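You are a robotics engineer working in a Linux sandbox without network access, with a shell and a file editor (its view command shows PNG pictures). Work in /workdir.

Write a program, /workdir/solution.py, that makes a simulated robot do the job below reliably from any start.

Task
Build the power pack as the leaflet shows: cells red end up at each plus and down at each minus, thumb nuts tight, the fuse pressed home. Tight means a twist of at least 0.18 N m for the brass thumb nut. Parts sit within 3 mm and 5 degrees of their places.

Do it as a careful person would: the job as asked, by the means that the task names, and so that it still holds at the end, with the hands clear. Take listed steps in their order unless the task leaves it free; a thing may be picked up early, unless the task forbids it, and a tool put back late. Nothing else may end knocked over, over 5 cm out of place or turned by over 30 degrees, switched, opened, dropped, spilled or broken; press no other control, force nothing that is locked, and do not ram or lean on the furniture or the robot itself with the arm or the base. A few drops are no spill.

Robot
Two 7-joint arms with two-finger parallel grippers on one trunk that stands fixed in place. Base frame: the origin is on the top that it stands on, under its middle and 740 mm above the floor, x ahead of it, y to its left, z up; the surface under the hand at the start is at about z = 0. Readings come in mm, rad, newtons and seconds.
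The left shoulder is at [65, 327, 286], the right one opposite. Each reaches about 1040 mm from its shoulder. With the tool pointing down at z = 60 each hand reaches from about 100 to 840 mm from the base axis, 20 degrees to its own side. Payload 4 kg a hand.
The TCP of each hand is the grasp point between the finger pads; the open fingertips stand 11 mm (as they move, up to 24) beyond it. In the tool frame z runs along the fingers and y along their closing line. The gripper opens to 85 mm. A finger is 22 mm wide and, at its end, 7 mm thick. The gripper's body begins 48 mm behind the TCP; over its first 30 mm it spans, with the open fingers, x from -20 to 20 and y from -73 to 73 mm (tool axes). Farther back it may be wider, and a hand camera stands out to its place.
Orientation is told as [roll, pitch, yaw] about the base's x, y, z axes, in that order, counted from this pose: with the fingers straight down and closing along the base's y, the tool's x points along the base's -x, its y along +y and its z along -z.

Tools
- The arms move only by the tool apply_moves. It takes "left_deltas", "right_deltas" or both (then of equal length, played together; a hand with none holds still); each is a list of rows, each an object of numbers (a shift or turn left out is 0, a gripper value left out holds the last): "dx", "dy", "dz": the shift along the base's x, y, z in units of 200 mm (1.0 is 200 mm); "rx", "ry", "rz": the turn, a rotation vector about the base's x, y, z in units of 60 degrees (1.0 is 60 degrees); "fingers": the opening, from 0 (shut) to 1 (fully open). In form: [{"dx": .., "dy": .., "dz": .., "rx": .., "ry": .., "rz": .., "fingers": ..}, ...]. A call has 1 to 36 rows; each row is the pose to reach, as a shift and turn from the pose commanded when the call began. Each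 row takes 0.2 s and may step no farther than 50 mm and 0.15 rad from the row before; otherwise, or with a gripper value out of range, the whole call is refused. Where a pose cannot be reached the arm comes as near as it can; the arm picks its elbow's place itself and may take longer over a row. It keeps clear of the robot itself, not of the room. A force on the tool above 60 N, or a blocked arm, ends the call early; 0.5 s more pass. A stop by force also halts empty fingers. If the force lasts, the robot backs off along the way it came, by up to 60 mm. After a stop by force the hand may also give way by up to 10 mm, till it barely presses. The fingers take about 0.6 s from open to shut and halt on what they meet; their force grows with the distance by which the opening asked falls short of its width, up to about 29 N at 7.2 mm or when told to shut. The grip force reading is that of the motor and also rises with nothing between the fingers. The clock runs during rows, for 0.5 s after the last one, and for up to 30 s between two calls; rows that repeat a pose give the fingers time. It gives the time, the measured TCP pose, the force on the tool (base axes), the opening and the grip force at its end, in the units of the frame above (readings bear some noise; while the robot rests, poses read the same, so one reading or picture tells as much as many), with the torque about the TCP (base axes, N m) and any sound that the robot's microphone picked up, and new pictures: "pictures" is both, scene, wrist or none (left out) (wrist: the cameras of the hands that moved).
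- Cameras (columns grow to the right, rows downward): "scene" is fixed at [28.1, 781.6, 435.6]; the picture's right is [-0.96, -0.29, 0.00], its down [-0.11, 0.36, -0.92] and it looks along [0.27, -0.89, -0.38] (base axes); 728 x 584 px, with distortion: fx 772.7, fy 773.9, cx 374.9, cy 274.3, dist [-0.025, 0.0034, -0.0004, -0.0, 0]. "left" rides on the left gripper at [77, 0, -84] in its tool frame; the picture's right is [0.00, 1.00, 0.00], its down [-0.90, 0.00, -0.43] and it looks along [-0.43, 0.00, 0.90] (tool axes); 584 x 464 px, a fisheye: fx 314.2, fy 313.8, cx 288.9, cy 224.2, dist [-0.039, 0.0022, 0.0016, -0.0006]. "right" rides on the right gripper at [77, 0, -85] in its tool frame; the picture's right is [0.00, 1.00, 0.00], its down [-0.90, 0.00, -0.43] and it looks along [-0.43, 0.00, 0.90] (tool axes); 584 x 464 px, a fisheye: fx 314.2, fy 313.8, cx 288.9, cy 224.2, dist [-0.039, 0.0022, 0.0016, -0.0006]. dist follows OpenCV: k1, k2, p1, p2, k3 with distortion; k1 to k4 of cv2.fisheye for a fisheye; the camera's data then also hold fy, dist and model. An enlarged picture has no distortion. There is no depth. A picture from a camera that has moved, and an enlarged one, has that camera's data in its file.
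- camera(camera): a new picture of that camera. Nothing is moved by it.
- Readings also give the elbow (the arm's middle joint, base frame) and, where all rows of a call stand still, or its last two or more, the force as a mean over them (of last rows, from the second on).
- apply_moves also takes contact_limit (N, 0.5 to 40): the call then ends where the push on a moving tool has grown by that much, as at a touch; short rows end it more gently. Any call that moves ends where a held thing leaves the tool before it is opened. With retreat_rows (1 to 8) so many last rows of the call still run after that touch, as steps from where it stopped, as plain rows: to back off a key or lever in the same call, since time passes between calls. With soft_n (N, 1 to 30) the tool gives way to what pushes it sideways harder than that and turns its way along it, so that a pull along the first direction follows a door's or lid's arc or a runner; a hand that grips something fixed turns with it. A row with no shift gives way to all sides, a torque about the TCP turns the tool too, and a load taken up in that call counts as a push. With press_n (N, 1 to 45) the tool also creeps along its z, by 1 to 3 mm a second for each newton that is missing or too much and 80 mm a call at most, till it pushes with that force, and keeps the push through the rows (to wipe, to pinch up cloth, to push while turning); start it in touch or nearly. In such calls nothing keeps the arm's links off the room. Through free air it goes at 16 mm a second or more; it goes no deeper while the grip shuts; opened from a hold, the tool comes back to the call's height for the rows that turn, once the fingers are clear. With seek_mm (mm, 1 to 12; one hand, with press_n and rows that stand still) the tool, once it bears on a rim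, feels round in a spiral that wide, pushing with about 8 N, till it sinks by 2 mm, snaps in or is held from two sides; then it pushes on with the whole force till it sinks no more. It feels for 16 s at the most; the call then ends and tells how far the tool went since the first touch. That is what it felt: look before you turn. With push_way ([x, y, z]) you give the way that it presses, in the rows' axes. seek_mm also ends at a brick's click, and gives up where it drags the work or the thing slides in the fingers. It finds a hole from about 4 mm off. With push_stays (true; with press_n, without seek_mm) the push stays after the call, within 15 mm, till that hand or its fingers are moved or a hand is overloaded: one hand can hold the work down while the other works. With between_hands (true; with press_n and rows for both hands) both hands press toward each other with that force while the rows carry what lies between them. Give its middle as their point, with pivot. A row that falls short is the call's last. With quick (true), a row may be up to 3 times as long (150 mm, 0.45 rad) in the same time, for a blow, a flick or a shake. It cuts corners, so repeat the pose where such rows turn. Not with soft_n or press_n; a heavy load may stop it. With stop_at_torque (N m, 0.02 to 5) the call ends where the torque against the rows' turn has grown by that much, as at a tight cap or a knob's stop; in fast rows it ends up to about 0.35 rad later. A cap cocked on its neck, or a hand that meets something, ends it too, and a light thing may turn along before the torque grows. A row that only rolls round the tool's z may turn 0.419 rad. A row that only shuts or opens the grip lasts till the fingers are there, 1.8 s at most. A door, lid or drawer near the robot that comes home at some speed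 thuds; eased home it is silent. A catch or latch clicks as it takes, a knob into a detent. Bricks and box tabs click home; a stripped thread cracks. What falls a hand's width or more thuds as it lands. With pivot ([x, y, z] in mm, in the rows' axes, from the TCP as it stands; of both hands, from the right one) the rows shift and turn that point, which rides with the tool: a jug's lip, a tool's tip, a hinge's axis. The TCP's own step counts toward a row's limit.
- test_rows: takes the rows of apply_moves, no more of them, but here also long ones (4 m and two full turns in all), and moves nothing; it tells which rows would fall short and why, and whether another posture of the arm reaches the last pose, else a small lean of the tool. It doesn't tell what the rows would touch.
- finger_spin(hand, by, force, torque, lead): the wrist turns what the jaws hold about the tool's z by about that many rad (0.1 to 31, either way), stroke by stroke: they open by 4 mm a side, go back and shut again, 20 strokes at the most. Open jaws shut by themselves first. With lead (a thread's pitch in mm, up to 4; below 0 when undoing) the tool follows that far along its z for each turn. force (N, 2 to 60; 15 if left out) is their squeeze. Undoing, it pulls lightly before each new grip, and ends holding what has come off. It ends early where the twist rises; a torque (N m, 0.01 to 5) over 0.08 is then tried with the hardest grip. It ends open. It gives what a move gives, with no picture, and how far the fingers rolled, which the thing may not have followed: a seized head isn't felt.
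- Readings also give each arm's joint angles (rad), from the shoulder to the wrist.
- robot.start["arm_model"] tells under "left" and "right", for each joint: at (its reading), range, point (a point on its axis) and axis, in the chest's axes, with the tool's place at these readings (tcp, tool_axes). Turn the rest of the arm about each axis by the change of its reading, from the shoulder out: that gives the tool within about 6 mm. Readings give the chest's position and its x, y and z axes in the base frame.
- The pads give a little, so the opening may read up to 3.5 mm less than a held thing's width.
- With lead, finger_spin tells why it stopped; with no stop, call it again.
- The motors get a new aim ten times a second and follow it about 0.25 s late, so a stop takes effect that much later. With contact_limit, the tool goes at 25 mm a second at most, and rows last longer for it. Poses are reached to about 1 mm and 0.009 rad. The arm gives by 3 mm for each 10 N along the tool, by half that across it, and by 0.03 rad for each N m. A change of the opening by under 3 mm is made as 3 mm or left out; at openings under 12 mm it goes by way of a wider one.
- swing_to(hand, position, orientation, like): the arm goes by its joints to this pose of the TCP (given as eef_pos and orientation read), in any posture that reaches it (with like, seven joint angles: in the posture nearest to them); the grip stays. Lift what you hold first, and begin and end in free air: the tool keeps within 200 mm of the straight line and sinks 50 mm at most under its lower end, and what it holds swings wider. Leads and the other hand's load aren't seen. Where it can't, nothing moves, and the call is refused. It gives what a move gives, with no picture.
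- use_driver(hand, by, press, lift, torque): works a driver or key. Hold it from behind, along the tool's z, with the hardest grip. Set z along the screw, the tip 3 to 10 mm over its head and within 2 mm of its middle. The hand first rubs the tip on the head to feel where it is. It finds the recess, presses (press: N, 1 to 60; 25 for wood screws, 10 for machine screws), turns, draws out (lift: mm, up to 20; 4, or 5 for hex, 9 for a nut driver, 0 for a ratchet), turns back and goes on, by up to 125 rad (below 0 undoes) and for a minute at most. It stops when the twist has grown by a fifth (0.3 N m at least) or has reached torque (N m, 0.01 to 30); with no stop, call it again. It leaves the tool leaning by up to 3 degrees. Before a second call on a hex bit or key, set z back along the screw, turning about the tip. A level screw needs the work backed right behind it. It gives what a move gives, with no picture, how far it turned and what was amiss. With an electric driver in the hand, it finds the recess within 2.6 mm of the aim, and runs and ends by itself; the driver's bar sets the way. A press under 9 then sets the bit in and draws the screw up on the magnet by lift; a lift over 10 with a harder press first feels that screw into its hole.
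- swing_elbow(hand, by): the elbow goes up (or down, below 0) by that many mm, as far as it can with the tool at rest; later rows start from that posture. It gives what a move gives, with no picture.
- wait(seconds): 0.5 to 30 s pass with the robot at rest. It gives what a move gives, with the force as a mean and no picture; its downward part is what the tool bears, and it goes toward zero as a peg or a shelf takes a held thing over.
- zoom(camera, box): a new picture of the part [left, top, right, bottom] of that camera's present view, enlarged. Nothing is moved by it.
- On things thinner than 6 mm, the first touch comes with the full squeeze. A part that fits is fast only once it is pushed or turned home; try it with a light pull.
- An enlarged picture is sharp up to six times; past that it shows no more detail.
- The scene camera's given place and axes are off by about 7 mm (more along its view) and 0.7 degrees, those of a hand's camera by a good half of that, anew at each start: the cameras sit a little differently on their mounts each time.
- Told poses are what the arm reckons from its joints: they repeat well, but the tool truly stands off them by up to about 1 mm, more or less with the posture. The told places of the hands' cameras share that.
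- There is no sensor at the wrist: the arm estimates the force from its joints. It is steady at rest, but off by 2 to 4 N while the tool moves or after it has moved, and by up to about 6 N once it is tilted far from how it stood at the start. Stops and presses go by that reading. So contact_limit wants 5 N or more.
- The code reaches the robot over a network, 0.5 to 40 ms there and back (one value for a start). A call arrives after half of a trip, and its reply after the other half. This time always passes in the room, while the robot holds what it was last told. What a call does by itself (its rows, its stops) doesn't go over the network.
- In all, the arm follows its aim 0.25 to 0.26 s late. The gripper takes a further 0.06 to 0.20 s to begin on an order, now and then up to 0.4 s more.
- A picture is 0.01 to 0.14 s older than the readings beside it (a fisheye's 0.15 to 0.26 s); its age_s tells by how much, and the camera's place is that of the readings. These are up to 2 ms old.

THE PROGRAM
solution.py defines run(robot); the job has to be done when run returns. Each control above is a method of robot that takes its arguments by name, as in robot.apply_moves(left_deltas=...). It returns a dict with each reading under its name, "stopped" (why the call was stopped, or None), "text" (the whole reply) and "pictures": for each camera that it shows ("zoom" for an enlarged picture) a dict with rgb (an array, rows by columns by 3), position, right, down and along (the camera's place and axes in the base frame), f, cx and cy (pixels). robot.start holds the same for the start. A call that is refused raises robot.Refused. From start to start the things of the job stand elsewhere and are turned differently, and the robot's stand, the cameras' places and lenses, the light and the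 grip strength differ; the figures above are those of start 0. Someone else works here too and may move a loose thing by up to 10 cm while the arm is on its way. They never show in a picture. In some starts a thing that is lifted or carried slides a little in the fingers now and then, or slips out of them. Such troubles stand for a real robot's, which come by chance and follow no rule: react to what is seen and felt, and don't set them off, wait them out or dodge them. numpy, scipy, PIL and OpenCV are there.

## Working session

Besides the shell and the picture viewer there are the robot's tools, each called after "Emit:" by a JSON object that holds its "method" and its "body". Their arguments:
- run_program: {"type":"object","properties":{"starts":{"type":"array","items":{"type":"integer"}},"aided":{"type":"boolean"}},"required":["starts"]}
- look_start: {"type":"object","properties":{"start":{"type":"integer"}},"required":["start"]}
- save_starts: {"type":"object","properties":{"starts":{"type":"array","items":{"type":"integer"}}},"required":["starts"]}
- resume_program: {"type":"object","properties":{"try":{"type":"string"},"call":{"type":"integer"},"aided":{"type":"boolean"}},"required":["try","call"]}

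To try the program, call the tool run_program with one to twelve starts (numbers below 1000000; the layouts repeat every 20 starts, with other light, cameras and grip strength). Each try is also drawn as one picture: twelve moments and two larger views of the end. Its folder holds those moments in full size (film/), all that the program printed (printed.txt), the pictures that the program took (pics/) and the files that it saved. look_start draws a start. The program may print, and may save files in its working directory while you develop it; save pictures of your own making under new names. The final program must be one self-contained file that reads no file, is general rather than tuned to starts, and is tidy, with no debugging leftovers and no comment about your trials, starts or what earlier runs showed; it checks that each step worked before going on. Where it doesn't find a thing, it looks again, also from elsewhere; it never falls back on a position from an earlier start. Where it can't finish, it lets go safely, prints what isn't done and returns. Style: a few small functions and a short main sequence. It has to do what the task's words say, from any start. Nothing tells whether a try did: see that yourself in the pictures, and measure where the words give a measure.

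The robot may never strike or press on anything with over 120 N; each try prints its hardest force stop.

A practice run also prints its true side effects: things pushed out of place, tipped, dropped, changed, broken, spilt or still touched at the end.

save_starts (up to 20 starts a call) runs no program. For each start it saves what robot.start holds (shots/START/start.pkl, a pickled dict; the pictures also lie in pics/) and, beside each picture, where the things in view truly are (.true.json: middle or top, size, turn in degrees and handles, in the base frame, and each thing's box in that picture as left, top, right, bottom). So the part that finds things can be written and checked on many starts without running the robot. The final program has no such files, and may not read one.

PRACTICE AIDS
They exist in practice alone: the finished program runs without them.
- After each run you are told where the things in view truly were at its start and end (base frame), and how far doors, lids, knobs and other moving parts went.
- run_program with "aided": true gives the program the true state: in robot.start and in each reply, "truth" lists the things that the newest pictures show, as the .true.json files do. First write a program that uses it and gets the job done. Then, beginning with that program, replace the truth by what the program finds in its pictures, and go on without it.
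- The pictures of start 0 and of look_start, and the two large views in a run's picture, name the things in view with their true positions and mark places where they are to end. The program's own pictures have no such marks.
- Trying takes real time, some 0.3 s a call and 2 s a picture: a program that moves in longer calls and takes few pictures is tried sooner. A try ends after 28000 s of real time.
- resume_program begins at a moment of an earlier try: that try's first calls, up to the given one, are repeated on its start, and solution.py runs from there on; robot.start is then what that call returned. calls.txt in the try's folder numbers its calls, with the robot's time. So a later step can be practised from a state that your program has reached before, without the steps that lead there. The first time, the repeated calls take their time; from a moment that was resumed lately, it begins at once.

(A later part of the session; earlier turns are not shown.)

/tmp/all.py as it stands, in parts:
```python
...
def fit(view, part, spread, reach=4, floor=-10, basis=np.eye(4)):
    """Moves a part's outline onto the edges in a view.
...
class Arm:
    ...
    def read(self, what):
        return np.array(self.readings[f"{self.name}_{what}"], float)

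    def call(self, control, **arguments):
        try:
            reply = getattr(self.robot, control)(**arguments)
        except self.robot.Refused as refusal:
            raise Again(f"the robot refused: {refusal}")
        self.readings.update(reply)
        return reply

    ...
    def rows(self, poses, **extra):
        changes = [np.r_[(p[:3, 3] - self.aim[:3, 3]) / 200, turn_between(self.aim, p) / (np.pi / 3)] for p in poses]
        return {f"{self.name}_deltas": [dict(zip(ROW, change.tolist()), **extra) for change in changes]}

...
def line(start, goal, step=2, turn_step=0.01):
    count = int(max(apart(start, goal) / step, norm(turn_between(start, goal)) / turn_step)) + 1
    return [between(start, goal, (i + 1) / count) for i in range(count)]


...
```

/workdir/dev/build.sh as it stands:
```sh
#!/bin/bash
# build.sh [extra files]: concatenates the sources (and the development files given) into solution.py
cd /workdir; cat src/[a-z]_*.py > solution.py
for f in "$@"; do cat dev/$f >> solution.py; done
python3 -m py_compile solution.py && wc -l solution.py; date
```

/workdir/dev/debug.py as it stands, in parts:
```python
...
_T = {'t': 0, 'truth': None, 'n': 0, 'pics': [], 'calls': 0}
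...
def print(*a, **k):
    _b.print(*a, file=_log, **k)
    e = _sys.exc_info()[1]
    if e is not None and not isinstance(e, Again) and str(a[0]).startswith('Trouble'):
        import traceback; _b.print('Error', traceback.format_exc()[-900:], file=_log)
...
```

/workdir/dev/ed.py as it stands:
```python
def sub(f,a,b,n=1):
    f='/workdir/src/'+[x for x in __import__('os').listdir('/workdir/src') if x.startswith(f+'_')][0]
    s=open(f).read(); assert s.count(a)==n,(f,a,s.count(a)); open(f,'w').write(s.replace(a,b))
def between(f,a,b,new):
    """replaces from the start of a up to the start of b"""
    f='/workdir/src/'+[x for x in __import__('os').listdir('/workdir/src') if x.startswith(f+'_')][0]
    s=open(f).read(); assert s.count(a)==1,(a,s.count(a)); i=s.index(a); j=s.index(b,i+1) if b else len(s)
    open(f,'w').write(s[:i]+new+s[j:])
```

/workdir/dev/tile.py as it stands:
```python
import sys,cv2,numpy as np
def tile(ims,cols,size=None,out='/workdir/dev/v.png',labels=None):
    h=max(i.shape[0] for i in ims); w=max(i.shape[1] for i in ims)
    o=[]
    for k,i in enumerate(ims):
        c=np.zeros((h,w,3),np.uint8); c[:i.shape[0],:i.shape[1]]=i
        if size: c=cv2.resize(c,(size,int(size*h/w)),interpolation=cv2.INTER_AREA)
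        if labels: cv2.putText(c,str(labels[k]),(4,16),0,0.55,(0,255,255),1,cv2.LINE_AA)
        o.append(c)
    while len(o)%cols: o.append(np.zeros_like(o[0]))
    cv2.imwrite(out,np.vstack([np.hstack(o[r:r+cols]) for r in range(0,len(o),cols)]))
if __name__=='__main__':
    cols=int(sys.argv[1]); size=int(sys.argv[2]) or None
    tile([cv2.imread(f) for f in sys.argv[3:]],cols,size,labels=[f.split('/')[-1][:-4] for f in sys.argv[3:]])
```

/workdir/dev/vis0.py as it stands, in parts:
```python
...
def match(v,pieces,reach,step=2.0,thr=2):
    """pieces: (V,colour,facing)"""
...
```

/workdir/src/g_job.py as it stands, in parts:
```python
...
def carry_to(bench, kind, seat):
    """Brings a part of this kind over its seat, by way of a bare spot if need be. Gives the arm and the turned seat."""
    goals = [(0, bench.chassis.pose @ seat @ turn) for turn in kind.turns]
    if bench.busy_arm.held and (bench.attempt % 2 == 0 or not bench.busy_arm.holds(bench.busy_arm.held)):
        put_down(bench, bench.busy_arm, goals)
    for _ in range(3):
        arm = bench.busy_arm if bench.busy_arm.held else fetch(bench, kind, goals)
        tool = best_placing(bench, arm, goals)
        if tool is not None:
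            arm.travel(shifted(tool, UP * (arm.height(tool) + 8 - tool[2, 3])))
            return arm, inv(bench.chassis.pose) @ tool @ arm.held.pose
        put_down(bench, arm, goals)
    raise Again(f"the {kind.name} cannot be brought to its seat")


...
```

```bash
cd /workdir; cat > /tmp/e.py <<'E'
exec(open('/workdir/dev/ed.py').read())
sub('g','    for _ in range(3):\n        arm = bench.busy_arm if','    for _ in range(4):\n        arm = bench.busy_arm if')
E
python3 /tmp/e.py; cat > dev/exp15.py <<'E'
# development only: lets go of carried parts at random moments
_play = Arm.play
_P = {'cell': 0.05, 'spacer tube': 0.2, 'contact plate': 0.3, 'thumb nut': 0.15, 'fuse': 0.15}
def _p(self, poses, opening=None, **options):
    if 'rng' not in _T: _T['rng'] = np.random.default_rng(int(abs(self.mount[:3, 3]).sum() * 1e4)); _T['drops'] = {}
    rng, step = _T['rng'], _T.get('step')
    if self.held and len(poses) >= 4 and not options and opening is None and self.read('grip_width') > 3 and _T['drops'].get(step, 0) < 1 and rng.random() < _P[self.held.kind.name]:
        _T['drops'][step] = _T['drops'].get(step, 0) + 1
        k = rng.integers(1, len(poses)); rows = self.rows(poses[:k + 3])
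        for row in rows[self.name + '_deltas'][k:]: row['fingers'] = float((self.read('grip_width') + 3) / 85)
        self.call('apply_moves', **rows); self.aim = self.pose; _play(self, [self.aim], 0)
        print('  INJECTED: the held thing left the tool', self.held.kind.name, poses[k][:3, 3])
        return 'injected drop'
    return _play(self, poses, opening, **options)
Arm.play = _p
E
dev/build.sh debug.py exp15.py; rm -rf src_041; cp -r src src_041
```

```text
1551 solution.py
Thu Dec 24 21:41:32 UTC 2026
```

Emit:
{"method": "run_program", "body": {"starts": [120,121,122,123,124,125,126,127,128,129,130,131], "aided": true}}

```text
start 120: the program ran to its end; ended at 1990 s after 902 calls; force stops 0; side effects: none; picture: runs/042_start120/film.png
truly, at the start (base frame, mm): power pack chassis middle [226.0, 34.0, 45.0], turned -150.0 degrees; pack cell middle [258.0, 332.0, 41.0], turned -92.0 degrees; pack cell middle [256.0, 262.0, 41.0], turned -92.0 degrees; pack cell middle [308.0, 330.0, 41.0], turned -92.0 degrees; pack cell middle [306.0, 260.0, 41.0], turned -92.0 degrees; pack cell middle [358.0, 329.0, 41.0], turned -92.0 degrees; pack cell middle [356.0, 259.0, 41.0], turned -92.0 degrees; pack cell middle [408.0, 327.0, 41.0], turned -92.0 degrees; pack cell middle [406.0, 257.0, 41.0], turned -92.0 degrees; contact plate middle [422.0, -225.0, 28.0], turned -93.0 degrees; spacer tube middle [329.0, -171.0, 42.0], turned -93.0 degrees; spacer tube middle [324.0, -271.0, 42.0], turned -93.0 degrees; brass thumb nut middle [195.0, -127.0, 16.0], turned 7.0 degrees; brass thumb nut middle [196.0, -320.0, 16.0], turned -49.0 degrees; yellow fuse middle [235.0, -265.0, 13.0], turned -18.0 degrees; power pack leaflet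 middle [601.0, 34.0, 133.0], turned -91.0 degrees
truly, at the end (base frame, mm): power pack chassis middle [227.0, 35.0, 45.0], turned -152.0 degrees; pack cell middle [207.0, 45.0, 40.0], turned -93.0 degrees; pack cell middle [185.0, 33.0, 40.0], turned -2.0 degrees; pack cell middle [228.0, 57.0, 40.0], turned -156.0 degrees; pack cell middle [251.0, 69.0, 40.0], turned -126.0 degrees; contact plate middle [226.0, 36.0, 81.0], turned -152.0 degrees; spacer tube middle [167.0, 3.0, 38.0], turned -89.0 degrees; spacer tube middle [286.0, 68.0, 38.0], turned -100.0 degrees; brass thumb nut middle [167.0, 3.0, 84.0], turned -17.0 degrees; brass thumb nut middle [286.0, 68.0, 84.0], turned -89.0 degrees; yellow fuse middle [226.0, 36.0, 93.0], turned -152.0 degrees; blue work shirt middle [296.0, 690.0, 41.0], its own corners (two of the hem, then the upper outer ends) [[340.0, 826.0, 2.0], [314.0, 690.0, 1.0], [220.0, 776.0, 3.0], [374.0, 760.0, 1.0]], the middle of its top edge [288.0, 552.0, 9.0], 13% lying open

start 121: the program ran to its end; ended at 1965 s after 1003 calls; force stops 0; side effects: pp fuse is still touched; picture: runs/042_start121/film.png
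truly, at the start (base frame, mm): power pack chassis middle [274.0, -62.0, 45.0], turned -48.0 degrees; pack cell middle [205.0, 240.0, 41.0], turned -113.0 degrees; pack cell middle [254.0, 174.0, 41.0], turned -89.0 degrees; pack cell middle [303.0, 245.0, 41.0], turned -89.0 degrees; pack cell middle [304.0, 175.0, 41.0], turned -89.0 degrees; pack cell middle [353.0, 246.0, 41.0], turned -89.0 degrees; pack cell middle [354.0, 176.0, 41.0], turned -89.0 degrees; pack cell middle [403.0, 247.0, 41.0], turned -89.0 degrees; pack cell middle [456.0, 164.0, 41.0], turned 24.0 degrees; contact plate middle [430.0, -316.0, 28.0], turned -90.0 degrees; spacer tube middle [335.0, -266.0, 42.0], turned -90.0 degrees; spacer tube middle [335.0, -366.0, 42.0], turned -90.0 degrees; brass thumb nut middle [247.0, -213.0, 16.0], turned 113.0 degrees; brass thumb nut middle [199.0, -394.0, 16.0], turned 137.0 degrees; yellow fuse middle [208.0, -312.0, 13.0], turned -55.0 degrees; pack parts board middle [335.0, -316.0, 14.0], turned -90.0 degrees
truly, at the end (base frame, mm): power pack chassis middle [274.0, -63.0, 45.0], turned -50.0 degrees; pack cell middle [268.0, -84.0, 40.0], turned -119.0 degrees; pack cell middle [284.0, -103.0, 40.0], turned -94.0 degrees; pack cell middle [252.0, -65.0, 40.0], turned 165.0 degrees; pack cell middle [236.0, -46.0, 40.0], turned -93.0 degrees; contact plate middle [273.0, -64.0, 81.0], turned -50.0 degrees; spacer tube middle [229.0, -11.0, 38.0], turned -93.0 degrees; brass thumb nut middle [230.0, -11.0, 84.0], turned -46.0 degrees; brass thumb nut middle [317.0, -115.0, 84.0], turned 88.0 degrees; yellow fuse middle [290.0, -26.0, 295.0], turned -178.0 degrees; pack cells board middle [329.0, 210.0, 12.0], turned -89.0 degrees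; power pack leaflet middle [610.0, -60.0, 133.0], turned -90.0 degrees; pack parts board middle [335.0, -316.0, 14.0], turned -90.0 degrees

start 122: the program ran to its end; ended at 1409 s after 695 calls; force stops 0; side effects: none; picture: runs/042_start122/film.png
truly, at the start (base frame, mm): power pack chassis middle [271.0, -74.0, 45.0], turned -135.0 degrees; pack cell middle [264.0, 243.0, 41.0], turned -92.0 degrees; pack cell middle [262.0, 173.0, 41.0], turned -92.0 degrees; pack cell middle [314.0, 241.0, 41.0], turned -92.0 degrees; pack cell middle [312.0, 171.0, 41.0], turned -92.0 degrees; pack cell middle [364.0, 239.0, 41.0], turned -92.0 degrees; pack cell middle [361.0, 169.0, 41.0], turned -92.0 degrees; pack cell middle [414.0, 237.0, 41.0], turned -92.0 degrees; pack cell middle [411.0, 167.0, 41.0], turned -92.0 degrees; contact plate middle [431.0, -330.0, 28.0], turned -93.0 degrees; spacer tube middle [339.0, -275.0, 42.0], turned -93.0 degrees; spacer tube middle [333.0, -374.0, 42.0], turned -93.0 degrees; brass thumb nut middle [252.0, -215.0, 16.0], turned 25.0 degrees; brass thumb nut middle [191.0, -425.0, 16.0], turned 104.0 degrees; yellow fuse middle [207.0, -272.0, 13.0], turned -44.0 degrees; power pack leaflet middle [610.0, -21.0, 133.0], turned -91.0 degrees
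truly, at the end (base frame, mm): power pack chassis middle [264.0, -64.0, 45.0], turned -146.0 degrees; pack cell middle [264.0, -86.0, 40.0], turned -102.0 degrees; pack cell middle [285.0, -72.0, 40.0], turned -61.0 degrees; pack cell middle [224.0, -70.0, 40.0], turned -104.0 degrees; pack cell middle [244.0, -57.0, 40.0], turned -104.0 degrees; pack cell middle [306.0, -59.0, 40.0], turned -55.0 degrees; pack cell middle [264.0, -42.0, 40.0], turned 3.0 degrees; pack cell middle [286.0, -28.0, 40.0], turned -99.0 degrees; contact plate middle [264.0, -64.0, 81.0], turned -147.0 degrees; spacer tube middle [208.0, -101.0, 38.0], turned -99.0 degrees; spacer tube middle [321.0, -26.0, 38.0], turned 2.0 degrees; brass thumb nut middle [321.0, -26.0, 84.0], turned -13.0 degrees; brass thumb nut middle [208.0, -102.0, 84.0], turned 54.0 degrees; yellow fuse middle [264.0, -64.0, 93.0], turned 32.0 degrees; blue work shirt middle [296.0, 591.0, 41.0], its own corners (two of the hem, then the upper outer ends) [[340.0, 726.0, 2.0], [314.0, 590.0, 1.0], [220.0, 676.0, 3.0], [374.0, 660.0, 1.0]], the middle of its top edge [288.0, 452.0, 9.0], 13% lying open

start 123: the program ran to its end; ended at 2494 s after 1126 calls; force stops 0; side effects: none; picture: runs/042_start123/film.png
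truly, at the start (base frame, mm): power pack chassis middle [389.0, -32.0, 45.0], turned -155.0 degrees; pack cell middle [253.0, 297.0, 41.0], turned -86.0 degrees; pack cell middle [258.0, 227.0, 41.0], turned -86.0 degrees; pack cell middle [303.0, 300.0, 41.0], turned -86.0 degrees; pack cell middle [308.0, 231.0, 41.0], turned -86.0 degrees; pack cell middle [353.0, 304.0, 41.0], turned -86.0 degrees; pack cell middle [358.0, 234.0, 41.0], turned -86.0 degrees; pack cell middle [403.0, 308.0, 41.0], turned -86.0 degrees; pack cell middle [393.0, 260.0, 41.0], turned -42.0 degrees; contact plate middle [432.0, -272.0, 28.0], turned -91.0 degrees; spacer tube middle [337.0, -221.0, 42.0], turned -91.0 degrees; spacer tube middle [336.0, -321.0, 42.0], turned -91.0 degrees; brass thumb nut middle [240.0, -221.0, 16.0], turned -177.0 degrees; brass thumb nut middle [226.0, -358.0, 16.0], turned -162.0 degrees; yellow fuse middle [233.0, -301.0, 13.0], turned -40.0 degrees; power pack leaflet middle [610.0, -10.0, 133.0], turned -90.0 degrees
truly, at the end (base frame, mm): power pack chassis middle [389.0, -32.0, 45.0], turned -156.0 degrees; pack cell middle [385.0, -54.0, 40.0], turned -69.0 degrees; pack cell middle [393.0, -10.0, 40.0], turned -34.0 degrees; pack cell middle [362.0, -63.0, 40.0], turned -76.0 degrees; pack cell middle [408.0, -43.0, 40.0], turned -93.0 degrees; pack cell middle [415.0, 0.0, 40.0], turned -126.0 degrees; pack cell middle [430.0, -33.0, 40.0], turned -51.0 degrees; pack cell middle [348.0, -31.0, 40.0], turned -132.0 degrees; pack cell middle [370.0, -21.0, 40.0], turned -49.0 degrees; contact plate middle [388.0, -32.0, 81.0], turned -156.0 degrees; spacer tube middle [451.0, -4.0, 38.0], turned -83.0 degrees; spacer tube middle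 [327.0, -59.0, 38.0], turned 133.0 degrees; brass thumb nut middle [451.0, -4.0, 84.0], turned 162.0 degrees; brass thumb nut middle [327.0, -60.0, 84.0], turned -32.0 degrees; yellow fuse middle [388.0, -32.0, 93.0], turned 24.0 degrees; blue work shirt middle [296.0, 641.0, 41.0], its own corners (two of the hem, then the upper outer ends) [[340.0, 776.0, 2.0], [314.0, 640.0, 1.0], [220.0, 726.0, 3.0], [374.0, 710.0, 1.0]], the middle of its top edge [288.0, 502.0, 9.0], 13% lying open

start 124: the program ran to its end; ended at 1910 s after 737 calls; force stops 0; side effects: none; picture: runs/042_start124/film.png
truly, at the start (base frame, mm): power pack chassis middle [221.0, -39.0, 45.0], turned 168.0 degrees; pack cell middle [213.0, 261.0, 41.0], turned 16.0 degrees; pack cell middle [265.0, 196.0, 41.0], turned -86.0 degrees; pack cell middle [310.0, 270.0, 41.0], turned -86.0 degrees; pack cell middle [315.0, 200.0, 41.0], turned -86.0 degrees; pack cell middle [360.0, 273.0, 41.0], turned -86.0 degrees; pack cell middle [365.0, 203.0, 41.0], turned -86.0 degrees; pack cell middle [410.0, 277.0, 41.0], turned -86.0 degrees; pack cell middle [415.0, 207.0, 41.0], turned -86.0 degrees; contact plate middle [412.0, -272.0, 28.0], turned -91.0 degrees; spacer tube middle [318.0, -220.0, 42.0], turned -91.0 degrees; spacer tube middle [316.0, -320.0, 42.0], turned -91.0 degrees; brass thumb nut middle [202.0, -138.0, 9.0], turned -52.0 degrees; brass thumb nut middle [201.0, -374.0, 16.0], turned -93.0 degrees; yellow fuse middle [187.0, -214.0, 13.0], turned 111.0 degrees; power pack leaflet middle [610.0, -10.0, 133.0], turned -90.0 degrees
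truly, at the end (base frame, mm): power pack chassis middle [221.0, -39.0, 45.0], turned 168.0 degrees; pack cell middle [206.0, -55.0, 40.0], turned 3.0 degrees; pack cell middle [75.0, 228.0, 9.0], turned -4.0 degrees; pack cell middle [189.0, -15.0, 40.0], turned -89.0 degrees; pack cell middle [229.0, -59.0, 40.0], turned -140.0 degrees; pack cell middle [254.0, -65.0, 40.0], turned -129.0 degrees; pack cell middle [262.0, -30.0, 40.0], turned -54.0 degrees; pack cell middle [237.0, -25.0, 40.0], turned 153.0 degrees; pack cell middle [213.0, -20.0, 40.0], turned -100.0 degrees; contact plate middle [412.0, -272.0, 28.0], turned -91.0 degrees; spacer tube middle [316.0, -320.0, 42.0], turned -91.0 degrees; brass thumb nut middle [202.0, -138.0, 9.0], turned -52.0 degrees; brass thumb nut middle [201.0, -374.0, 16.0], turned -93.0 degrees; yellow fuse middle [187.0, -214.0, 13.0], turned 111.0 degrees; blue work shirt middle [296.0, 640.0, 41.0], its own corners (two of the hem, then the upper outer ends) [[340.0, 776.0, 2.0], [314.0, 640.0, 1.0], [220.0, 726.0, 3.0], [374.0, 710.0, 1.0]], the middle of its top edge [288.0, 502.0, 9.0], 13% lying open

start 125: the program ran to its end; ended at 2783 s after 1270 calls; force stops 0; side effects: none; picture: runs/042_start125/film.png
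truly, at the start (base frame, mm): power pack chassis middle [329.0, -46.0, 45.0], turned 77.0 degrees; pack cell middle [256.0, 238.0, 41.0], turned -92.0 degrees; pack cell middle [254.0, 168.0, 41.0], turned -92.0 degrees; pack cell middle [306.0, 237.0, 41.0], turned -92.0 degrees; pack cell middle [304.0, 167.0, 41.0], turned -92.0 degrees; pack cell middle [356.0, 236.0, 41.0], turned -92.0 degrees; pack cell middle [354.0, 166.0, 41.0], turned -92.0 degrees; pack cell middle [406.0, 234.0, 41.0], turned -92.0 degrees; pack cell middle [469.0, 142.0, 41.0], turned -90.0 degrees; contact plate middle [429.0, -295.0, 28.0], turned -88.0 degrees; spacer tube middle [332.0, -249.0, 42.0], turned -88.0 degrees; spacer tube middle [336.0, -349.0, 42.0], turned -88.0 degrees; brass thumb nut middle [242.0, -232.0, 16.0], turned -88.0 degrees; brass thumb nut middle [197.0, -360.0, 16.0], turned 21.0 degrees; yellow fuse middle [232.0, -271.0, 13.0], turned -164.0 degrees; power pack leaflet middle [616.0, -79.0, 133.0], turned -90.0 degrees
truly, at the end (base frame, mm): power pack chassis middle [329.0, -45.0, 45.0], turned 76.0 degrees; pack cell middle [315.0, -28.0, 40.0], turned -47.0 degrees; pack cell middle [309.0, -53.0, 40.0], turned -99.0 degrees; pack cell middle [321.0, -4.0, 40.0], turned -92.0 degrees; pack cell middle [338.0, -86.0, 40.0], turned -89.0 degrees; pack cell middle [302.0, -77.0, 40.0], turned -14.0 degrees; contact plate middle [330.0, -44.0, 81.0], turned 75.0 degrees; spacer tube middle [313.0, -111.0, 38.0], turned -113.0 degrees; spacer tube middle [346.0, 21.0, 38.0], turned 31.0 degrees; brass thumb nut middle [346.0, 21.0, 84.0], turned -131.0 degrees; brass thumb nut middle [313.0, -111.0, 84.0], turned 4.0 degrees; yellow fuse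 middle [335.0, -25.0, 101.0], turned 75.0 degrees; blue work shirt middle [296.0, 591.0, 41.0], its own corners (two of the hem, then the upper outer ends) [[340.0, 726.0, 2.0], [314.0, 590.0, 1.0], [220.0, 676.0, 3.0], [374.0, 660.0, 1.0]], the middle of its top edge [288.0, 452.0, 9.0], 13% lying open

start 126: the program ran to its end; ended at 1574 s after 728 calls; force stops 0; side effects: none; picture: runs/042_start126/film.png
truly, at the start (base frame, mm): power pack chassis middle [206.0, -45.0, 45.0], turned -33.0 degrees; pack cell middle [212.0, 292.0, 41.0], turned -89.0 degrees; pack cell middle [213.0, 222.0, 41.0], turned -89.0 degrees; pack cell middle [262.0, 292.0, 41.0], turned -89.0 degrees; pack cell middle [263.0, 222.0, 41.0], turned -89.0 degrees; pack cell middle [312.0, 293.0, 41.0], turned -89.0 degrees; pack cell middle [313.0, 223.0, 41.0], turned -89.0 degrees; pack cell middle [362.0, 293.0, 41.0], turned -89.0 degrees; pack cell middle [363.0, 223.0, 41.0], turned -89.0 degrees; contact plate middle [380.0, -266.0, 28.0], turned -90.0 degrees; spacer tube middle [285.0, -216.0, 42.0], turned -90.0 degrees; spacer tube middle [285.0, -316.0, 42.0], turned -90.0 degrees; brass thumb nut middle [143.0, -167.0, 16.0], turned 32.0 degrees; brass thumb nut middle [195.0, -336.0, 16.0], turned -90.0 degrees; yellow fuse middle [195.0, -266.0, 24.0], turned -90.0 degrees; power pack leaflet middle [560.0, -10.0, 133.0], turned -90.0 degrees
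truly, at the end (base frame, mm): power pack chassis middle [206.0, -44.0, 45.0], turned -35.0 degrees; pack cell middle [207.0, -65.0, 40.0], turned -69.0 degrees; pack cell middle [227.0, -80.0, 40.0], turned -65.0 degrees; pack cell middle [248.0, -51.0, 40.0], turned -92.0 degrees; pack cell middle [207.0, -22.0, 40.0], turned -96.0 degrees; pack cell middle [186.0, -7.0, 40.0], turned -172.0 degrees; pack cell middle [228.0, -36.0, 40.0], turned -68.0 degrees; pack cell middle [186.0, -51.0, 40.0], turned 166.0 degrees; pack cell middle [165.0, -36.0, 40.0], turned -94.0 degrees; contact plate middle [206.0, -44.0, 81.0], turned -35.0 degrees; spacer tube middle [151.0, -5.0, 38.0], turned 61.0 degrees; spacer tube middle [262.0, -83.0, 38.0], turned -45.0 degrees; brass thumb nut middle [262.0, -83.0, 84.0], turned 3.0 degrees; brass thumb nut middle [151.0, -5.0, 84.0], turned -138.0 degrees; yellow fuse middle [206.0, -44.0, 93.0], turned -35.0 degrees; blue work shirt middle [246.0, 640.0, 41.0], its own corners (two of the hem, then the upper outer ends) [[290.0, 776.0, 2.0], [264.0, 640.0, 1.0], [170.0, 726.0, 3.0], [324.0, 710.0, 1.0]], the middle of its top edge [238.0, 502.0, 9.0], 13% lying open

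start 127: the program ran to its end; ended at 1494 s after 717 calls; force stops 0; side effects: none; picture: runs/042_start127/film.png
truly, at the start (base frame, mm): power pack chassis middle [228.0, -96.0, 45.0], turned 173.0 degrees; pack cell middle [192.0, 222.0, 41.0], turned -139.0 degrees; pack cell middle [256.0, 155.0, 41.0], turned -87.0 degrees; pack cell middle [302.0, 228.0, 41.0], turned -87.0 degrees; pack cell middle [306.0, 158.0, 41.0], turned -87.0 degrees; pack cell middle [352.0, 230.0, 41.0], turned -87.0 degrees; pack cell middle [356.0, 160.0, 41.0], turned -87.0 degrees; pack cell middle [402.0, 232.0, 41.0], turned -87.0 degrees; pack cell middle [406.0, 162.0, 41.0], turned -87.0 degrees; contact plate middle [430.0, -316.0, 28.0], turned -90.0 degrees; spacer tube middle [335.0, -266.0, 42.0], turned -90.0 degrees; spacer tube middle [335.0, -366.0, 42.0], turned -90.0 degrees; brass thumb nut middle [232.0, -276.0, 16.0], turned -24.0 degrees; brass thumb nut middle [229.0, -415.0, 16.0], turned -23.0 degrees; yellow fuse middle [202.0, -323.0, 13.0], turned 123.0 degrees; power pack leaflet middle [598.0, -46.0, 133.0], turned -90.0 degrees
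truly, at the end (base frame, mm): power pack chassis middle [228.0, -96.0, 45.0], turned 172.0 degrees; pack cell middle [213.0, -112.0, 40.0], turned -161.0 degrees; pack cell middle [188.0, -108.0, 40.0], turned 172.0 degrees; pack cell middle [194.0, -73.0, 40.0], turned -98.0 degrees; pack cell middle [238.0, -116.0, 40.0], turned -132.0 degrees; pack cell middle [219.0, -77.0, 40.0], turned -96.0 degrees; pack cell middle [244.0, -80.0, 40.0], turned -43.0 degrees; pack cell middle [268.0, -84.0, 40.0], turned -51.0 degrees; contact plate middle [227.0, -97.0, 81.0], turned 171.0 degrees; spacer tube middle [295.0, -106.0, 38.0], turned -87.0 degrees; spacer tube middle [162.0, -86.0, 38.0], turned -38.0 degrees; brass thumb nut middle [161.0, -86.0, 84.0], turned -65.0 degrees; brass thumb nut middle [296.0, -106.0, 84.0], turned -71.0 degrees; yellow fuse middle [228.0, -97.0, 93.0], turned -9.0 degrees; blue work shirt middle [296.0, 591.0, 41.0], its own corners (two of the hem, then the upper outer ends) [[340.0, 726.0, 2.0], [314.0, 590.0, 1.0], [220.0, 676.0, 3.0], [374.0, 660.0, 1.0]], the middle of its top edge [288.0, 452.0, 9.0], 13% lying open

start 128: the program ran to its end; ended at 2716 s after 1039 calls; force stops 0; side effects: none; picture: runs/042_start128/film.png
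truly, at the start (base frame, mm): power pack chassis middle [367.0, -23.0, 45.0], turned -69.0 degrees; pack cell middle [224.0, 274.0, 41.0], turned 28.0 degrees; pack cell middle [258.0, 218.0, 41.0], turned -85.0 degrees; pack cell middle [302.0, 292.0, 41.0], turned -85.0 degrees; pack cell middle [307.0, 222.0, 41.0], turned -85.0 degrees; pack cell middle [352.0, 296.0, 41.0], turned -85.0 degrees; pack cell middle [357.0, 226.0, 41.0], turned -85.0 degrees; pack cell middle [402.0, 300.0, 41.0], turned -85.0 degrees; pack cell middle [407.0, 230.0, 41.0], turned -85.0 degrees; contact plate middle [430.0, -266.0, 28.0], turned -90.0 degrees; spacer tube middle [335.0, -216.0, 42.0], turned -90.0 degrees; spacer tube middle [335.0, -316.0, 42.0], turned -90.0 degrees; brass thumb nut middle [228.0, -156.0, 16.0], turned -133.0 degrees; brass thumb nut middle [236.0, -316.0, 16.0], turned -100.0 degrees; yellow fuse middle [210.0, -264.0, 13.0], turned -142.0 degrees; power pack leaflet middle [602.0, 20.0, 133.0], turned -90.0 degrees
truly, at the end (base frame, mm): power pack chassis middle [367.0, -23.0, 45.0], turned -69.0 degrees; pack cell middle [370.0, 18.0, 40.0], turned 69.0 degrees; pack cell middle [364.0, -65.0, 40.0], turned 175.0 degrees; pack cell middle [379.0, -4.0, 40.0], turned -103.0 degrees; pack cell middle [346.0, -19.0, 40.0], turned -93.0 degrees; pack cell middle [355.0, -41.0, 40.0], turned -54.0 degrees; pack cell middle [394.0, 255.0, 17.0], turned -22.0 degrees; pack cell middle [388.0, -28.0, 40.0], turned 67.0 degrees; pack cell middle [337.0, 5.0, 40.0], turned -81.0 degrees; contact plate middle [430.0, -266.0, 28.0], turned -90.0 degrees; spacer tube middle [335.0, -216.0, 42.0], turned -90.0 degrees; spacer tube middle [335.0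, -316.0, 42.0], turned -90.0 degrees; brass thumb nut middle [228.0, -156.0, 16.0], turned -133.0 degrees; brass thumb nut middle [236.0, -316.0, 16.0], turned -100.0 degrees; yellow fuse middle [210.0, -264.0, 13.0], turned -142.0 degrees; blue work shirt middle [296.0, 641.0, 41.0], its own corners (two of the hem, then the upper outer ends) [[340.0, 776.0, 2.0], [314.0, 640.0, 1.0], [220.0, 726.0, 3.0], [374.0, 710.0, 1.0]], the middle of its top edge [288.0, 502.0, 9.0], 13% lying open

start 129: the program ran to its end; ended at 2586 s after 1408 calls; force stops 0; side effects: pp fuse is still touched; picture: runs/042_start129/film.png
truly, at the start (base frame, mm): power pack chassis middle [304.0, 20.0, 45.0], turned 34.0 degrees; pack cell middle [262.0, 306.0, 41.0], turned -94.0 degrees; pack cell middle [257.0, 236.0, 41.0], turned -94.0 degrees; pack cell middle [312.0, 302.0, 41.0], turned -94.0 degrees; pack cell middle [307.0, 232.0, 41.0], turned -94.0 degrees; pack cell middle [362.0, 299.0, 41.0], turned -94.0 degrees; pack cell middle [357.0, 229.0, 41.0], turned -94.0 degrees; pack cell middle [412.0, 295.0, 41.0], turned -94.0 degrees; pack cell middle [460.0, 206.0, 41.0], turned 32.0 degrees; contact plate middle [408.0, -265.0, 28.0], turned -89.0 degrees; spacer tube middle [312.0, -217.0, 42.0], turned -89.0 degrees; spacer tube middle [314.0, -317.0, 42.0], turned -89.0 degrees; brass thumb nut middle [210.0, -223.0, 16.0], turned -61.0 degrees; brass thumb nut middle [196.0, -366.0, 16.0], turned 27.0 degrees; yellow fuse middle [190.0, -263.0, 13.0], turned 29.0 degrees; power pack leaflet middle [610.0, -10.0, 133.0], turned -90.0 degrees
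truly, at the end (base frame, mm): power pack chassis middle [303.0, 21.0, 45.0], turned 32.0 degrees; pack cell middle [345.0, 25.0, 40.0], turned -34.0 degrees; pack cell middle [302.0, -2.0, 40.0], turned 153.0 degrees; pack cell middle [281.0, -14.0, 40.0], turned -116.0 degrees; pack cell middle [324.0, 12.0, 40.0], turned -73.0 degrees; contact plate middle [303.0, 20.0, 81.0], turned 32.0 degrees; spacer tube middle [246.0, -16.0, 38.0], turned -93.0 degrees; brass thumb nut middle [361.0, 57.0, 84.0], turned -86.0 degrees; brass thumb nut middle [246.0, -16.0, 84.0], turned -14.0 degrees; yellow fuse middle [287.0, 0.0, 237.0], turned -178.0 degrees; power pack leaflet middle [610.0, -10.0, 133.0], turned -90.0 degrees; pack parts board middle [313.0, -267.0, 14.0], turned -89.0 degrees; pack cells board middle [335.0, 266.0, 12.0], turned -94.0 degrees

start 130: the program ran to its end; ended at 1947 s after 883 calls; force stops 0; side effects: none; picture: runs/042_start130/film.png
truly, at the start (base frame, mm): power pack chassis middle [219.0, -20.0, 45.0], turned 63.0 degrees; pack cell middle [251.0, 285.0, 41.0], turned -87.0 degrees; pack cell middle [255.0, 216.0, 41.0], turned -87.0 degrees; pack cell middle [301.0, 288.0, 41.0], turned -87.0 degrees; pack cell middle [305.0, 218.0, 41.0], turned -87.0 degrees; pack cell middle [351.0, 291.0, 41.0], turned -87.0 degrees; pack cell middle [355.0, 221.0, 41.0], turned -87.0 degrees; pack cell middle [401.0, 293.0, 41.0], turned -87.0 degrees; pack cell middle [404.0, 223.0, 41.0], turned -87.0 degrees; contact plate middle [430.0, -266.0, 28.0], turned -90.0 degrees; spacer tube middle [335.0, -216.0, 42.0], turned -90.0 degrees; spacer tube middle [335.0, -316.0, 42.0], turned -90.0 degrees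; brass thumb nut middle [191.0, -172.0, 16.0], turned 114.0 degrees; brass thumb nut middle [205.0, -362.0, 16.0], turned 9.0 degrees; yellow fuse middle [197.0, -254.0, 13.0], turned -90.0 degrees; power pack leaflet middle [607.0, 50.0, 133.0], turned -92.0 degrees
truly, at the end (base frame, mm): power pack chassis middle [221.0, -19.0, 45.0], turned 60.0 degrees; pack cell middle [212.0, 1.0, 40.0], turned -101.0 degrees; pack cell middle [200.0, -20.0, 40.0], turned -157.0 degrees; pack cell middle [225.0, 23.0, 40.0], turned 167.0 degrees; pack cell middle [256.0, 5.0, 40.0], turned -134.0 degrees; pack cell middle [218.0, -60.0, 40.0], turned -104.0 degrees; pack cell middle [243.0, -17.0, 40.0], turned -98.0 degrees; pack cell middle [231.0, -38.0, 40.0], turned -104.0 degrees; pack cell middle [187.0, -42.0, 40.0], turned -15.0 degrees; contact plate middle [222.0, -18.0, 81.0], turned 60.0 degrees; spacer tube middle [256.0, 40.0, 38.0], turned 114.0 degrees; spacer tube middle [188.0, -78.0, 38.0], turned -23.0 degrees; brass thumb nut middle [255.0, 40.0, 84.0], turned 72.0 degrees; brass thumb nut middle [188.0, -78.0, 84.0], turned -39.0 degrees; yellow fuse middle [223.0, -18.0, 93.0], turned -121.0 degrees; blue work shirt middle [296.0, 640.0, 41.0], its own corners (two of the hem, then the upper outer ends) [[340.0, 776.0, 2.0], [314.0, 640.0, 1.0], [220.0, 726.0, 3.0], [374.0, 710.0, 1.0]], the middle of its top edge [288.0, 502.0, 9.0], 13% lying open

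start 131: the program ran to its end; ended at 1557 s after 757 calls; force stops 0; side effects: none; picture: runs/042_start131/film.png
truly, at the start (base frame, mm): power pack chassis middle [214.0, -23.0, 45.0], turned 58.0 degrees; pack cell middle [256.0, 299.0, 41.0], turned -87.0 degrees; pack cell middle [260.0, 229.0, 41.0], turned -87.0 degrees; pack cell middle [306.0, 302.0, 41.0], turned -87.0 degrees; pack cell middle [310.0, 232.0, 41.0], turned -87.0 degrees; pack cell middle [356.0, 305.0, 41.0], turned -87.0 degrees; pack cell middle [360.0, 235.0, 41.0], turned -87.0 degrees; pack cell middle [406.0, 308.0, 41.0], turned -87.0 degrees; pack cell middle [410.0, 238.0, 41.0], turned -87.0 degrees; contact plate middle [423.0, -292.0, 28.0], turned -97.0 degrees; spacer tube middle [335.0, -231.0, 42.0], turned -97.0 degrees; spacer tube middle [322.0, -330.0, 42.0], turned -97.0 degrees; brass thumb nut middle [206.0, -162.0, 16.0], turned -35.0 degrees; brass thumb nut middle [196.0, -313.0, 16.0], turned 40.0 degrees; yellow fuse middle [213.0, -262.0, 13.0], turned -63.0 degrees; power pack leaflet middle [610.0, -3.0, 133.0], turned -91.0 degrees
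truly, at the end (base frame, mm): power pack chassis middle [214.0, -23.0, 45.0], turned 56.0 degrees; pack cell middle [207.0, -3.0, 40.0], turned -90.0 degrees; pack cell middle [192.0, -23.0, 40.0], turned -179.0 degrees; pack cell middle [220.0, 18.0, 40.0], turned -91.0 degrees; pack cell middle [250.0, -2.0, 40.0], turned 31.0 degrees; pack cell middle [237.0, -23.0, 40.0], turned -76.0 degrees; pack cell middle [178.0, -44.0, 40.0], turned -35.0 degrees; pack cell middle [223.0, -44.0, 40.0], turned -178.0 degrees; pack cell middle [209.0, -64.0, 40.0], turned -92.0 degrees; contact plate middle [215.0, -22.0, 81.0], turned 56.0 degrees; spacer tube middle [252.0, 33.0, 38.0], turned -102.0 degrees; spacer tube middle [176.0, -79.0, 38.0], turned -81.0 degrees; brass thumb nut middle [252.0, 33.0, 84.0], turned -69.0 degrees; brass thumb nut middle [177.0, -80.0, 84.0], turned 5.0 degrees; yellow fuse middle [215.0, -23.0, 93.0], turned -124.0 degrees; blue work shirt middle [296.0, 641.0, 41.0], its own corners (two of the hem, then the upper outer ends) [[340.0, 776.0, 2.0], [314.0, 640.0, 1.0], [220.0, 726.0, 3.0], [374.0, 710.0, 1.0]], the middle of its top edge [288.0, 502.0, 9.0], 13% lying open
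```

```bash
cd /workdir; cat > dev/sum.sh <<'E'
#!/bin/bash
# sum.sh run-folder-prefix : short account of tries
for d in /workdir/runs/$1*; do echo "== $(basename $d) $(grep '^STEP' $d/log.txt | tail -1)"; grep -h "^STEP\|Trouble\|Not done\|!!\|Error\|crack\|leant" $d/log.txt | sed 's/^STEP \([0-9]*\) .*/S\1/; s/^ *\(#[0-9]* [0-9.]*\) .* \(the [a-z ]* leant.*\)/\1 \2/; s/; the commanded.*//; s/^Trouble: //; s/the \(left\|right\) hand did not get there: //; s/stopped in row [0-9]* ([a-z]* hand): //; s/the held thing left the tool/SLIP/; s/injected drop./DROP/' | cut -c1-${2:-70} | awk '/^S[0-9]/{s=$0;next}{print s": "$0}' | uniq -c | sed 's/^ *1 //; s/^ *//' | tr '\n' '|'; echo; tail -n 8 $d/printed.txt | cut -c1-200; done
E
dev/sum.sh 042
```

```text
== 042_start120 STEP 15 clear_away  real 2749
S3: DROP|S4: the cell is not in the fingers as it was.|S9: the spacer tube is not in the fingers as it was.|S11: the contact plate is not in the fingers as it was.|S12: the thumb nut is not in the fingers as it was.|S14: DROP|
== 042_start121 STEP 15 clear_away  real 2248
S8: the cell is not in the fingers as it was.|S13: the thumb nut is not in the fingers as it was.|S14: DROP|3 S14: the fingers did not close on the fuse.|2 S14: the fuse is not in the fingers as it was.|S14: there is no way to put the fuse down.|S14: the fuse is not in the fingers as it was.|S14: there is no way to put the fuse down.|S14: the fuse is not in the fingers as it was.|S14: there is no way to put the fuse down.|S14: the fuse is not in the fingers as it was.|S14: there is no way to put the fuse down.|S14: the fuse is not in the fingers as it was.|14 S15: there is no way to put the fuse down.|S15: Not done: the fuse|
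== 042_start122 STEP 15 clear_away  real 1622
S11: DROP|
== 042_start123 STEP 15 clear_away  real 3080
S10: DROP|S12: DROP|S12: no thumb nut is within reach.|S12: the fingers did not close on the thumb nut.|3 S13: no thumb nut is within reach.|S13: the thumb nut is not in the fingers as it was.|S13: no thumb nut is within reach.|S13: the thumb nut is not in the fingers as it was.|S13:   !! apply_moves the robot refused: row 13 steps farther than a row ca|S13: the robot refused: row 13 steps farther than a row can; nothing moved.|
== 042_start124 STEP 9 clear_away  real 3681
S5: the cell is not in the fingers as it was.|S5: the cell is not where it was.|4 S8: no cell is within reach.|S8: the cell is not where it was.|S8: no cell is within reach.|2 S8: the cell is not where it was.|4 S8: no cell is within reach.|S8: the cell is not where it was.|S8: no cell is within reach.|S9: Not done: a cell at minus; a spacer tube; a spacer tube; the contact p|
== 042_start125 STEP 15 clear_away  real 3342
S7: the cell is not in the fingers as it was.|S9: DROP|2 S10: the fingers did not close on the spacer tube.|S10: the spacer tube is not where it was.|S12: the thumb nut is not in the fingers as it was.|S13: the thumb nut is not in the fingers as it was.|S14: DROP|S14: the fuse is not where it was.|2 S14: no fuse is within reach.|3 S14: the fuse is not where it was.|S14: no fuse is within reach.|3 S14: the fuse is not where it was.|2 S14: no fuse is within reach.|S14: the fuse is not where it was.|S15: Not done: the fuse|
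== 042_start126 STEP 15 clear_away  real 2158
S1: DROP|S10: the spacer tube is not where it was.|S11: DROP|
== 042_start127 STEP 15 clear_away  real 1898
S6: DROP|S11: the contact plate is not in the fingers as it was.|
== 042_start128 STEP 9 clear_away  real 4329
S1: DROP|S3: the cell is not in the fingers as it was.|S3: the cell is not where it was.|S4: the fingers did not close on the cell.|S4:   !! apply_moves the robot refused: row 15 steps farther than a row ca|S4: the robot refused: row 15 steps farther than a row can; nothing moved.|S6: DROP|S6: the cell is not where it was.|S7: the cell is not in the fingers as it was.|S8: the fingers did not close on the cell.|S8: no cell is within reach.|S8: the fingers did not close on the cell.|S8: the cell is not where it was.|S8: the fingers did not close on the cell.|S8: no cell is within reach.|2 S8: the fingers did not close on the cell.|S8: no cell is within reach.|2 S8: the fingers did not close on the cell.|S8: no cell is within reach.|2 S8: the fingers did not close on the cell.|S9: Not done: a cell at minus; a spacer tube; a spacer tube; the contact p|
== 042_start129 STEP 15 clear_away  real 3280
S7: DROP|S8: the fingers did not close on the cell.|S10: the spacer tube is not in the fingers as it was.|S11: DROP|S11: the contact plate is not in the fingers as it was.|S13: the thumb nut is not in the fingers as it was.|S14: the fingers did not close on the fuse.|2 S14: the fuse is not in the fingers as it was.|S14: the fuse does not find its slot.|S14: there is no way to put the fuse down.|S14: the fuse does not find its slot.|S14: there is no way to put the fuse down.|S14: the fuse does not find its slot.|S14: there is no way to put the fuse down.|S14: the fuse does not find its slot.|S14: there is no way to put the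 fuse down.|S14: the fuse does not find its slot.|S14: there is no way to put the fuse down.|S14: the fuse does not find its slot.|14 S15: there is no way to put the fuse down.|S15: Not done: the fuse|
== 042_start130 STEP 15 clear_away  real 2619
S9: DROP|S10: the spacer tube is not in the fingers as it was.|S12: the thumb nut is not in the fingers as it was.|S13: the thumb nut is not in the fingers as it was.|S14: DROP|
== 042_start131 STEP 15 clear_away  real 1897
S10: the spacer tube is not in the fingers as it was.|S13: the fingers did not close on the thumb nut.|S14: the fuse is not in the fingers as it was.|
```

```bash
cd /workdir; cat > dev/key.sh <<'E'
#!/bin/bash
# key.sh try step [width]: the key lines of one step
grep -n "^STEP\|Trouble\|SURVEY\|PLAN\|HELD\|INJECTED\|SEATED\|FEEL" runs/$1/log.txt | sed -n "/STEP $2 /,/STEP $(($2+1)) /p" | sed 's/ *\] */] /g; s/\[ */[/g; s/  */ /g; s/SURVEY leaflet [^]]*\]/SURVEY/' | cut -c1-${3:-130}
E
chmod +x dev/key.sh; dev/key.sh 042_start121 14 | head -40; echo; dev/key.sh 042_start129 14 | head -36
```

```text
1435:STEP 14 fit_fuse real 1708
1437: PLAN fuse [202.5 -315. 12.3] [273.03 -63.63 98.22] None 0.4s
1438: PLAN fuse [202.5 -315. 12.3] [340. 20. 8.3] ('left', 14.73, 'lean', 0, 0) 6.8s
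1458: PLAN fuse [203.78 -315.92 12.3] [273.03 -63.63 98.22] None 0.3s
1459: PLAN fuse [203.78 -315.92 12.3] [340. 20. 8.3] ('left', 14.25, 'lean', 0, 0) 5.8s
1465: FEEL left -1.2
1482: HELD fuse s=0.74 d [-0.04 0.27 0.04] turn [-0. -0.2 -0.1] 
1486: FEEL left 4.0
1489: PLAN fuse [420.34 -139.3 4.26] [273.03 -63.63 98.22] ('left', 12.84, 'lean', 42, 48) 0.8s
1515: PLAN fuse [420.8 -138.87 4.3] [273.03 -63.63 98.22] ('left', 12.47, 'lean', 42, 48) 0.8s
1520: FEEL left 0.0
1537: HELD fuse s=0.68 d [-0.1 0.16 0.09] turn [0.1 -0. -0.1] 
1540: INJECTED: the held thing left the tool fuse [289.75 -49.41 151.9] 
1541:Trouble: the left hand did not get there: injected drop.
1555:SURVEY spots 26 [('fuse', 235, -90, 1)] 
1557: PLAN fuse [235. -90. 27.7] [272.97 -64.02 98.33] ('left', 3.11, 'lean', 10, 10) 4.7s
1643: PLAN fuse [232.98 -87.89 27.7] [272.97 -64.02 98.33] ('left', 1.38, 'lean', 10, 10) 0.8s
1649: FEEL left 0.1
1652:Trouble: the fingers did not close on the fuse.
1667:SURVEY spots 26 [('fuse', 217, -95, 1)] 
1668: PLAN fuse [217.5 -95. 27.7] [273.13 -63.84 98.24] ('right', 1.12, 'lean', 10, 10) 2.5s
1706: PLAN fuse [220.33 -103.22 27.7] [273.13 -63.84 98.24] ('right', 0.7, 'lean', 10, 10) 0.6s
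1711: FEEL left 0.1
1714:Trouble: the fingers did not close on the fuse.
1729:SURVEY spots 26 [('fuse', 215, -100, 1)] 
1730: PLAN fuse [215. -100. 27.7] [272.85 -63.79 97.59] ('left', 0.66, 'lean', 0, 0) 2.5s
1768: PLAN fuse [244.31 -116.15 27.7] [272.85 -63.79 97.59] ('left', 0.26, 'lean', 0, 0) 0.7s
1773: FEEL left 0.4
1776:Trouble: the fingers did not close on the fuse.
1791:SURVEY spots 25 [('fuse', 235, -100, 1)] 
1793: PLAN fuse [235. -100. 27.7] [272.95 -63.82 98.14] ('left', 1.47, 'lean', 10, 10) 4.2s
1879: PLAN fuse [230.83 -85.18 28.35] [272.95 -63.82 98.14] ('left', 3.5, 'lean', 9, 20) 0.9s
1884: FEEL left -0.0
1913: HELD fuse s=0.11 d [-0.43 0.18 -0.32] turn [-0. 0. 0.] 
1914:Trouble: the fuse is not in the fingers as it was.
1948: HELD fuse s=0.11 d [-0.17 0.07 -0.13] turn [-0. 0. 0.] 
1949:Trouble: the fuse is not in the fingers as it was.
1955:Trouble: there is no way to put the fuse down.
1989: HELD fuse s=0.08 d [-0.1 0. -0.08] turn [-0. 0. 0.] 
1990:Trouble: the fuse is not in the fingers as it was.

1629:STEP 14 fit_fuse real 2891
1633: PLAN fuse [192.5 -265. 12.3] [303.17 20.16 97.74] None 2.1s
1635: PLAN fuse [192.5 -265. 12.3] [200. -100. 8.3] ('left', 15.78, 'lean', 0, 0) 3.6s
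1657: PLAN fuse [192.28 -267.47 12.3] [303.17 20.16 97.74] None 3.2s
1659: PLAN fuse [192.28 -267.47 12.3] [200. -100. 8.3] ('left', 15.78, 'lean', 0, 0) 2.5s
1666: FEEL left 7.4
1668:Trouble: the fingers did not close on the fuse.
1683:SURVEY spots 13 [('fuse', 190, -267, 0)] 
1684: PLAN fuse [190. -267.5 12.3] [304.12 20.11 97.77] None 0.2s
1686: PLAN fuse [190. -267.5 12.3] [200. 80. 8.3] ('left', 17.62, 'lean', 0, 0) 7.1s
1706: PLAN fuse [192.3 -267.95 12.3] [304.12 20.11 97.77] None 0.1s
1707: PLAN fuse [192.3 -267.95 12.3] [200. 80. 8.3] ('left', 15.83, 'lean', 0, 0) 2.9s
1712: FEEL left 0.2
1716: INJECTED: the held thing left the tool fuse [190.09 -263.97 77.49] 
1743: HELD fuse s=0.10 d [0.85 0.03 0.62] turn [-0. -0. 0.] 
1744:Trouble: the fuse is not in the fingers as it was.
1758:SURVEY spots 11 [('fuse', 185, -255, 1)] 
1760: PLAN fuse [185. -255. 27.7] [303.59 20.14 97.93] ('left', 1.53, 'lean', 0, 0) 3.8s
1796: PLAN fuse [183.67 -256.65 19.7] [303.59 20.14 97.93] ('left', 1.31, 'lean', 10, 10) 0.4s
1802: FEEL left -0.7
1831: HELD fuse s=0.45 d [0.21 0.49 0.21] turn [0. -0.1 0.1] 
1860: HELD fuse s=0.22 d [-0.75 -0.1 -0.49] turn [0. 0. 0.1] 
1861:Trouble: the fuse is not in the fingers as it was.
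1883: HELD fuse s=0.58 d [-0.83 -0.24 5.71] turn [-0. 0.1 0.1] 
1889: FEEL left -0.5
1893: FEEL left 0.1
1897: FEEL left -0.1
1901: FEEL left -0.2
1906: FEEL left 0.6
1911: FEEL left -0.1
1915: FEEL left -0.0
1919: FEEL left -0.1
1923: FEEL left -0.1
1927: FEEL left -0.1
1931: FEEL left -0.1
1935: FEEL left 0.0
```

```bash
cd /workdir; cat > dev/best.py <<'E'
"""best.py try line...: the overlay of the best fit in the block of fits that ends before each log line"""
import sys,re
L=open(f'/workdir/runs/{sys.argv[1]}/log.txt').read().split('\n')
for n in sys.argv[2:]:
    i=int(n)-1; fs=[]
    while not re.match(r'  fit\d',L[i]): i-=1
    while not L[i].startswith('  #'):
        m=re.match(r'  fit(\d+) (.*?) s=([\d.]+)',L[i]); i-=1
        if m and m[2]!='hub': fs.append((float(m[3]),int(m[1]),m[2]))
    fs=[f for f in fs if f[2]==fs[0][2]]
    print(f'/workdir/runs/{sys.argv[1]}/fit{max(fs)[1]:03d}.jpg')
E
python3 dev/tile.py 4 440 $(python3 dev/best.py 042_start121 1643 1706 1768 1879 1913) $(python3 dev/best.py 042_start129 1657 1796 1831 1860 1883)  $(python3 dev/best.py 042_start125 $(dev/key.sh 042_start125 14 | grep "not where" | head -2 | cut -d: -f1))
```

```text
(no output)
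```

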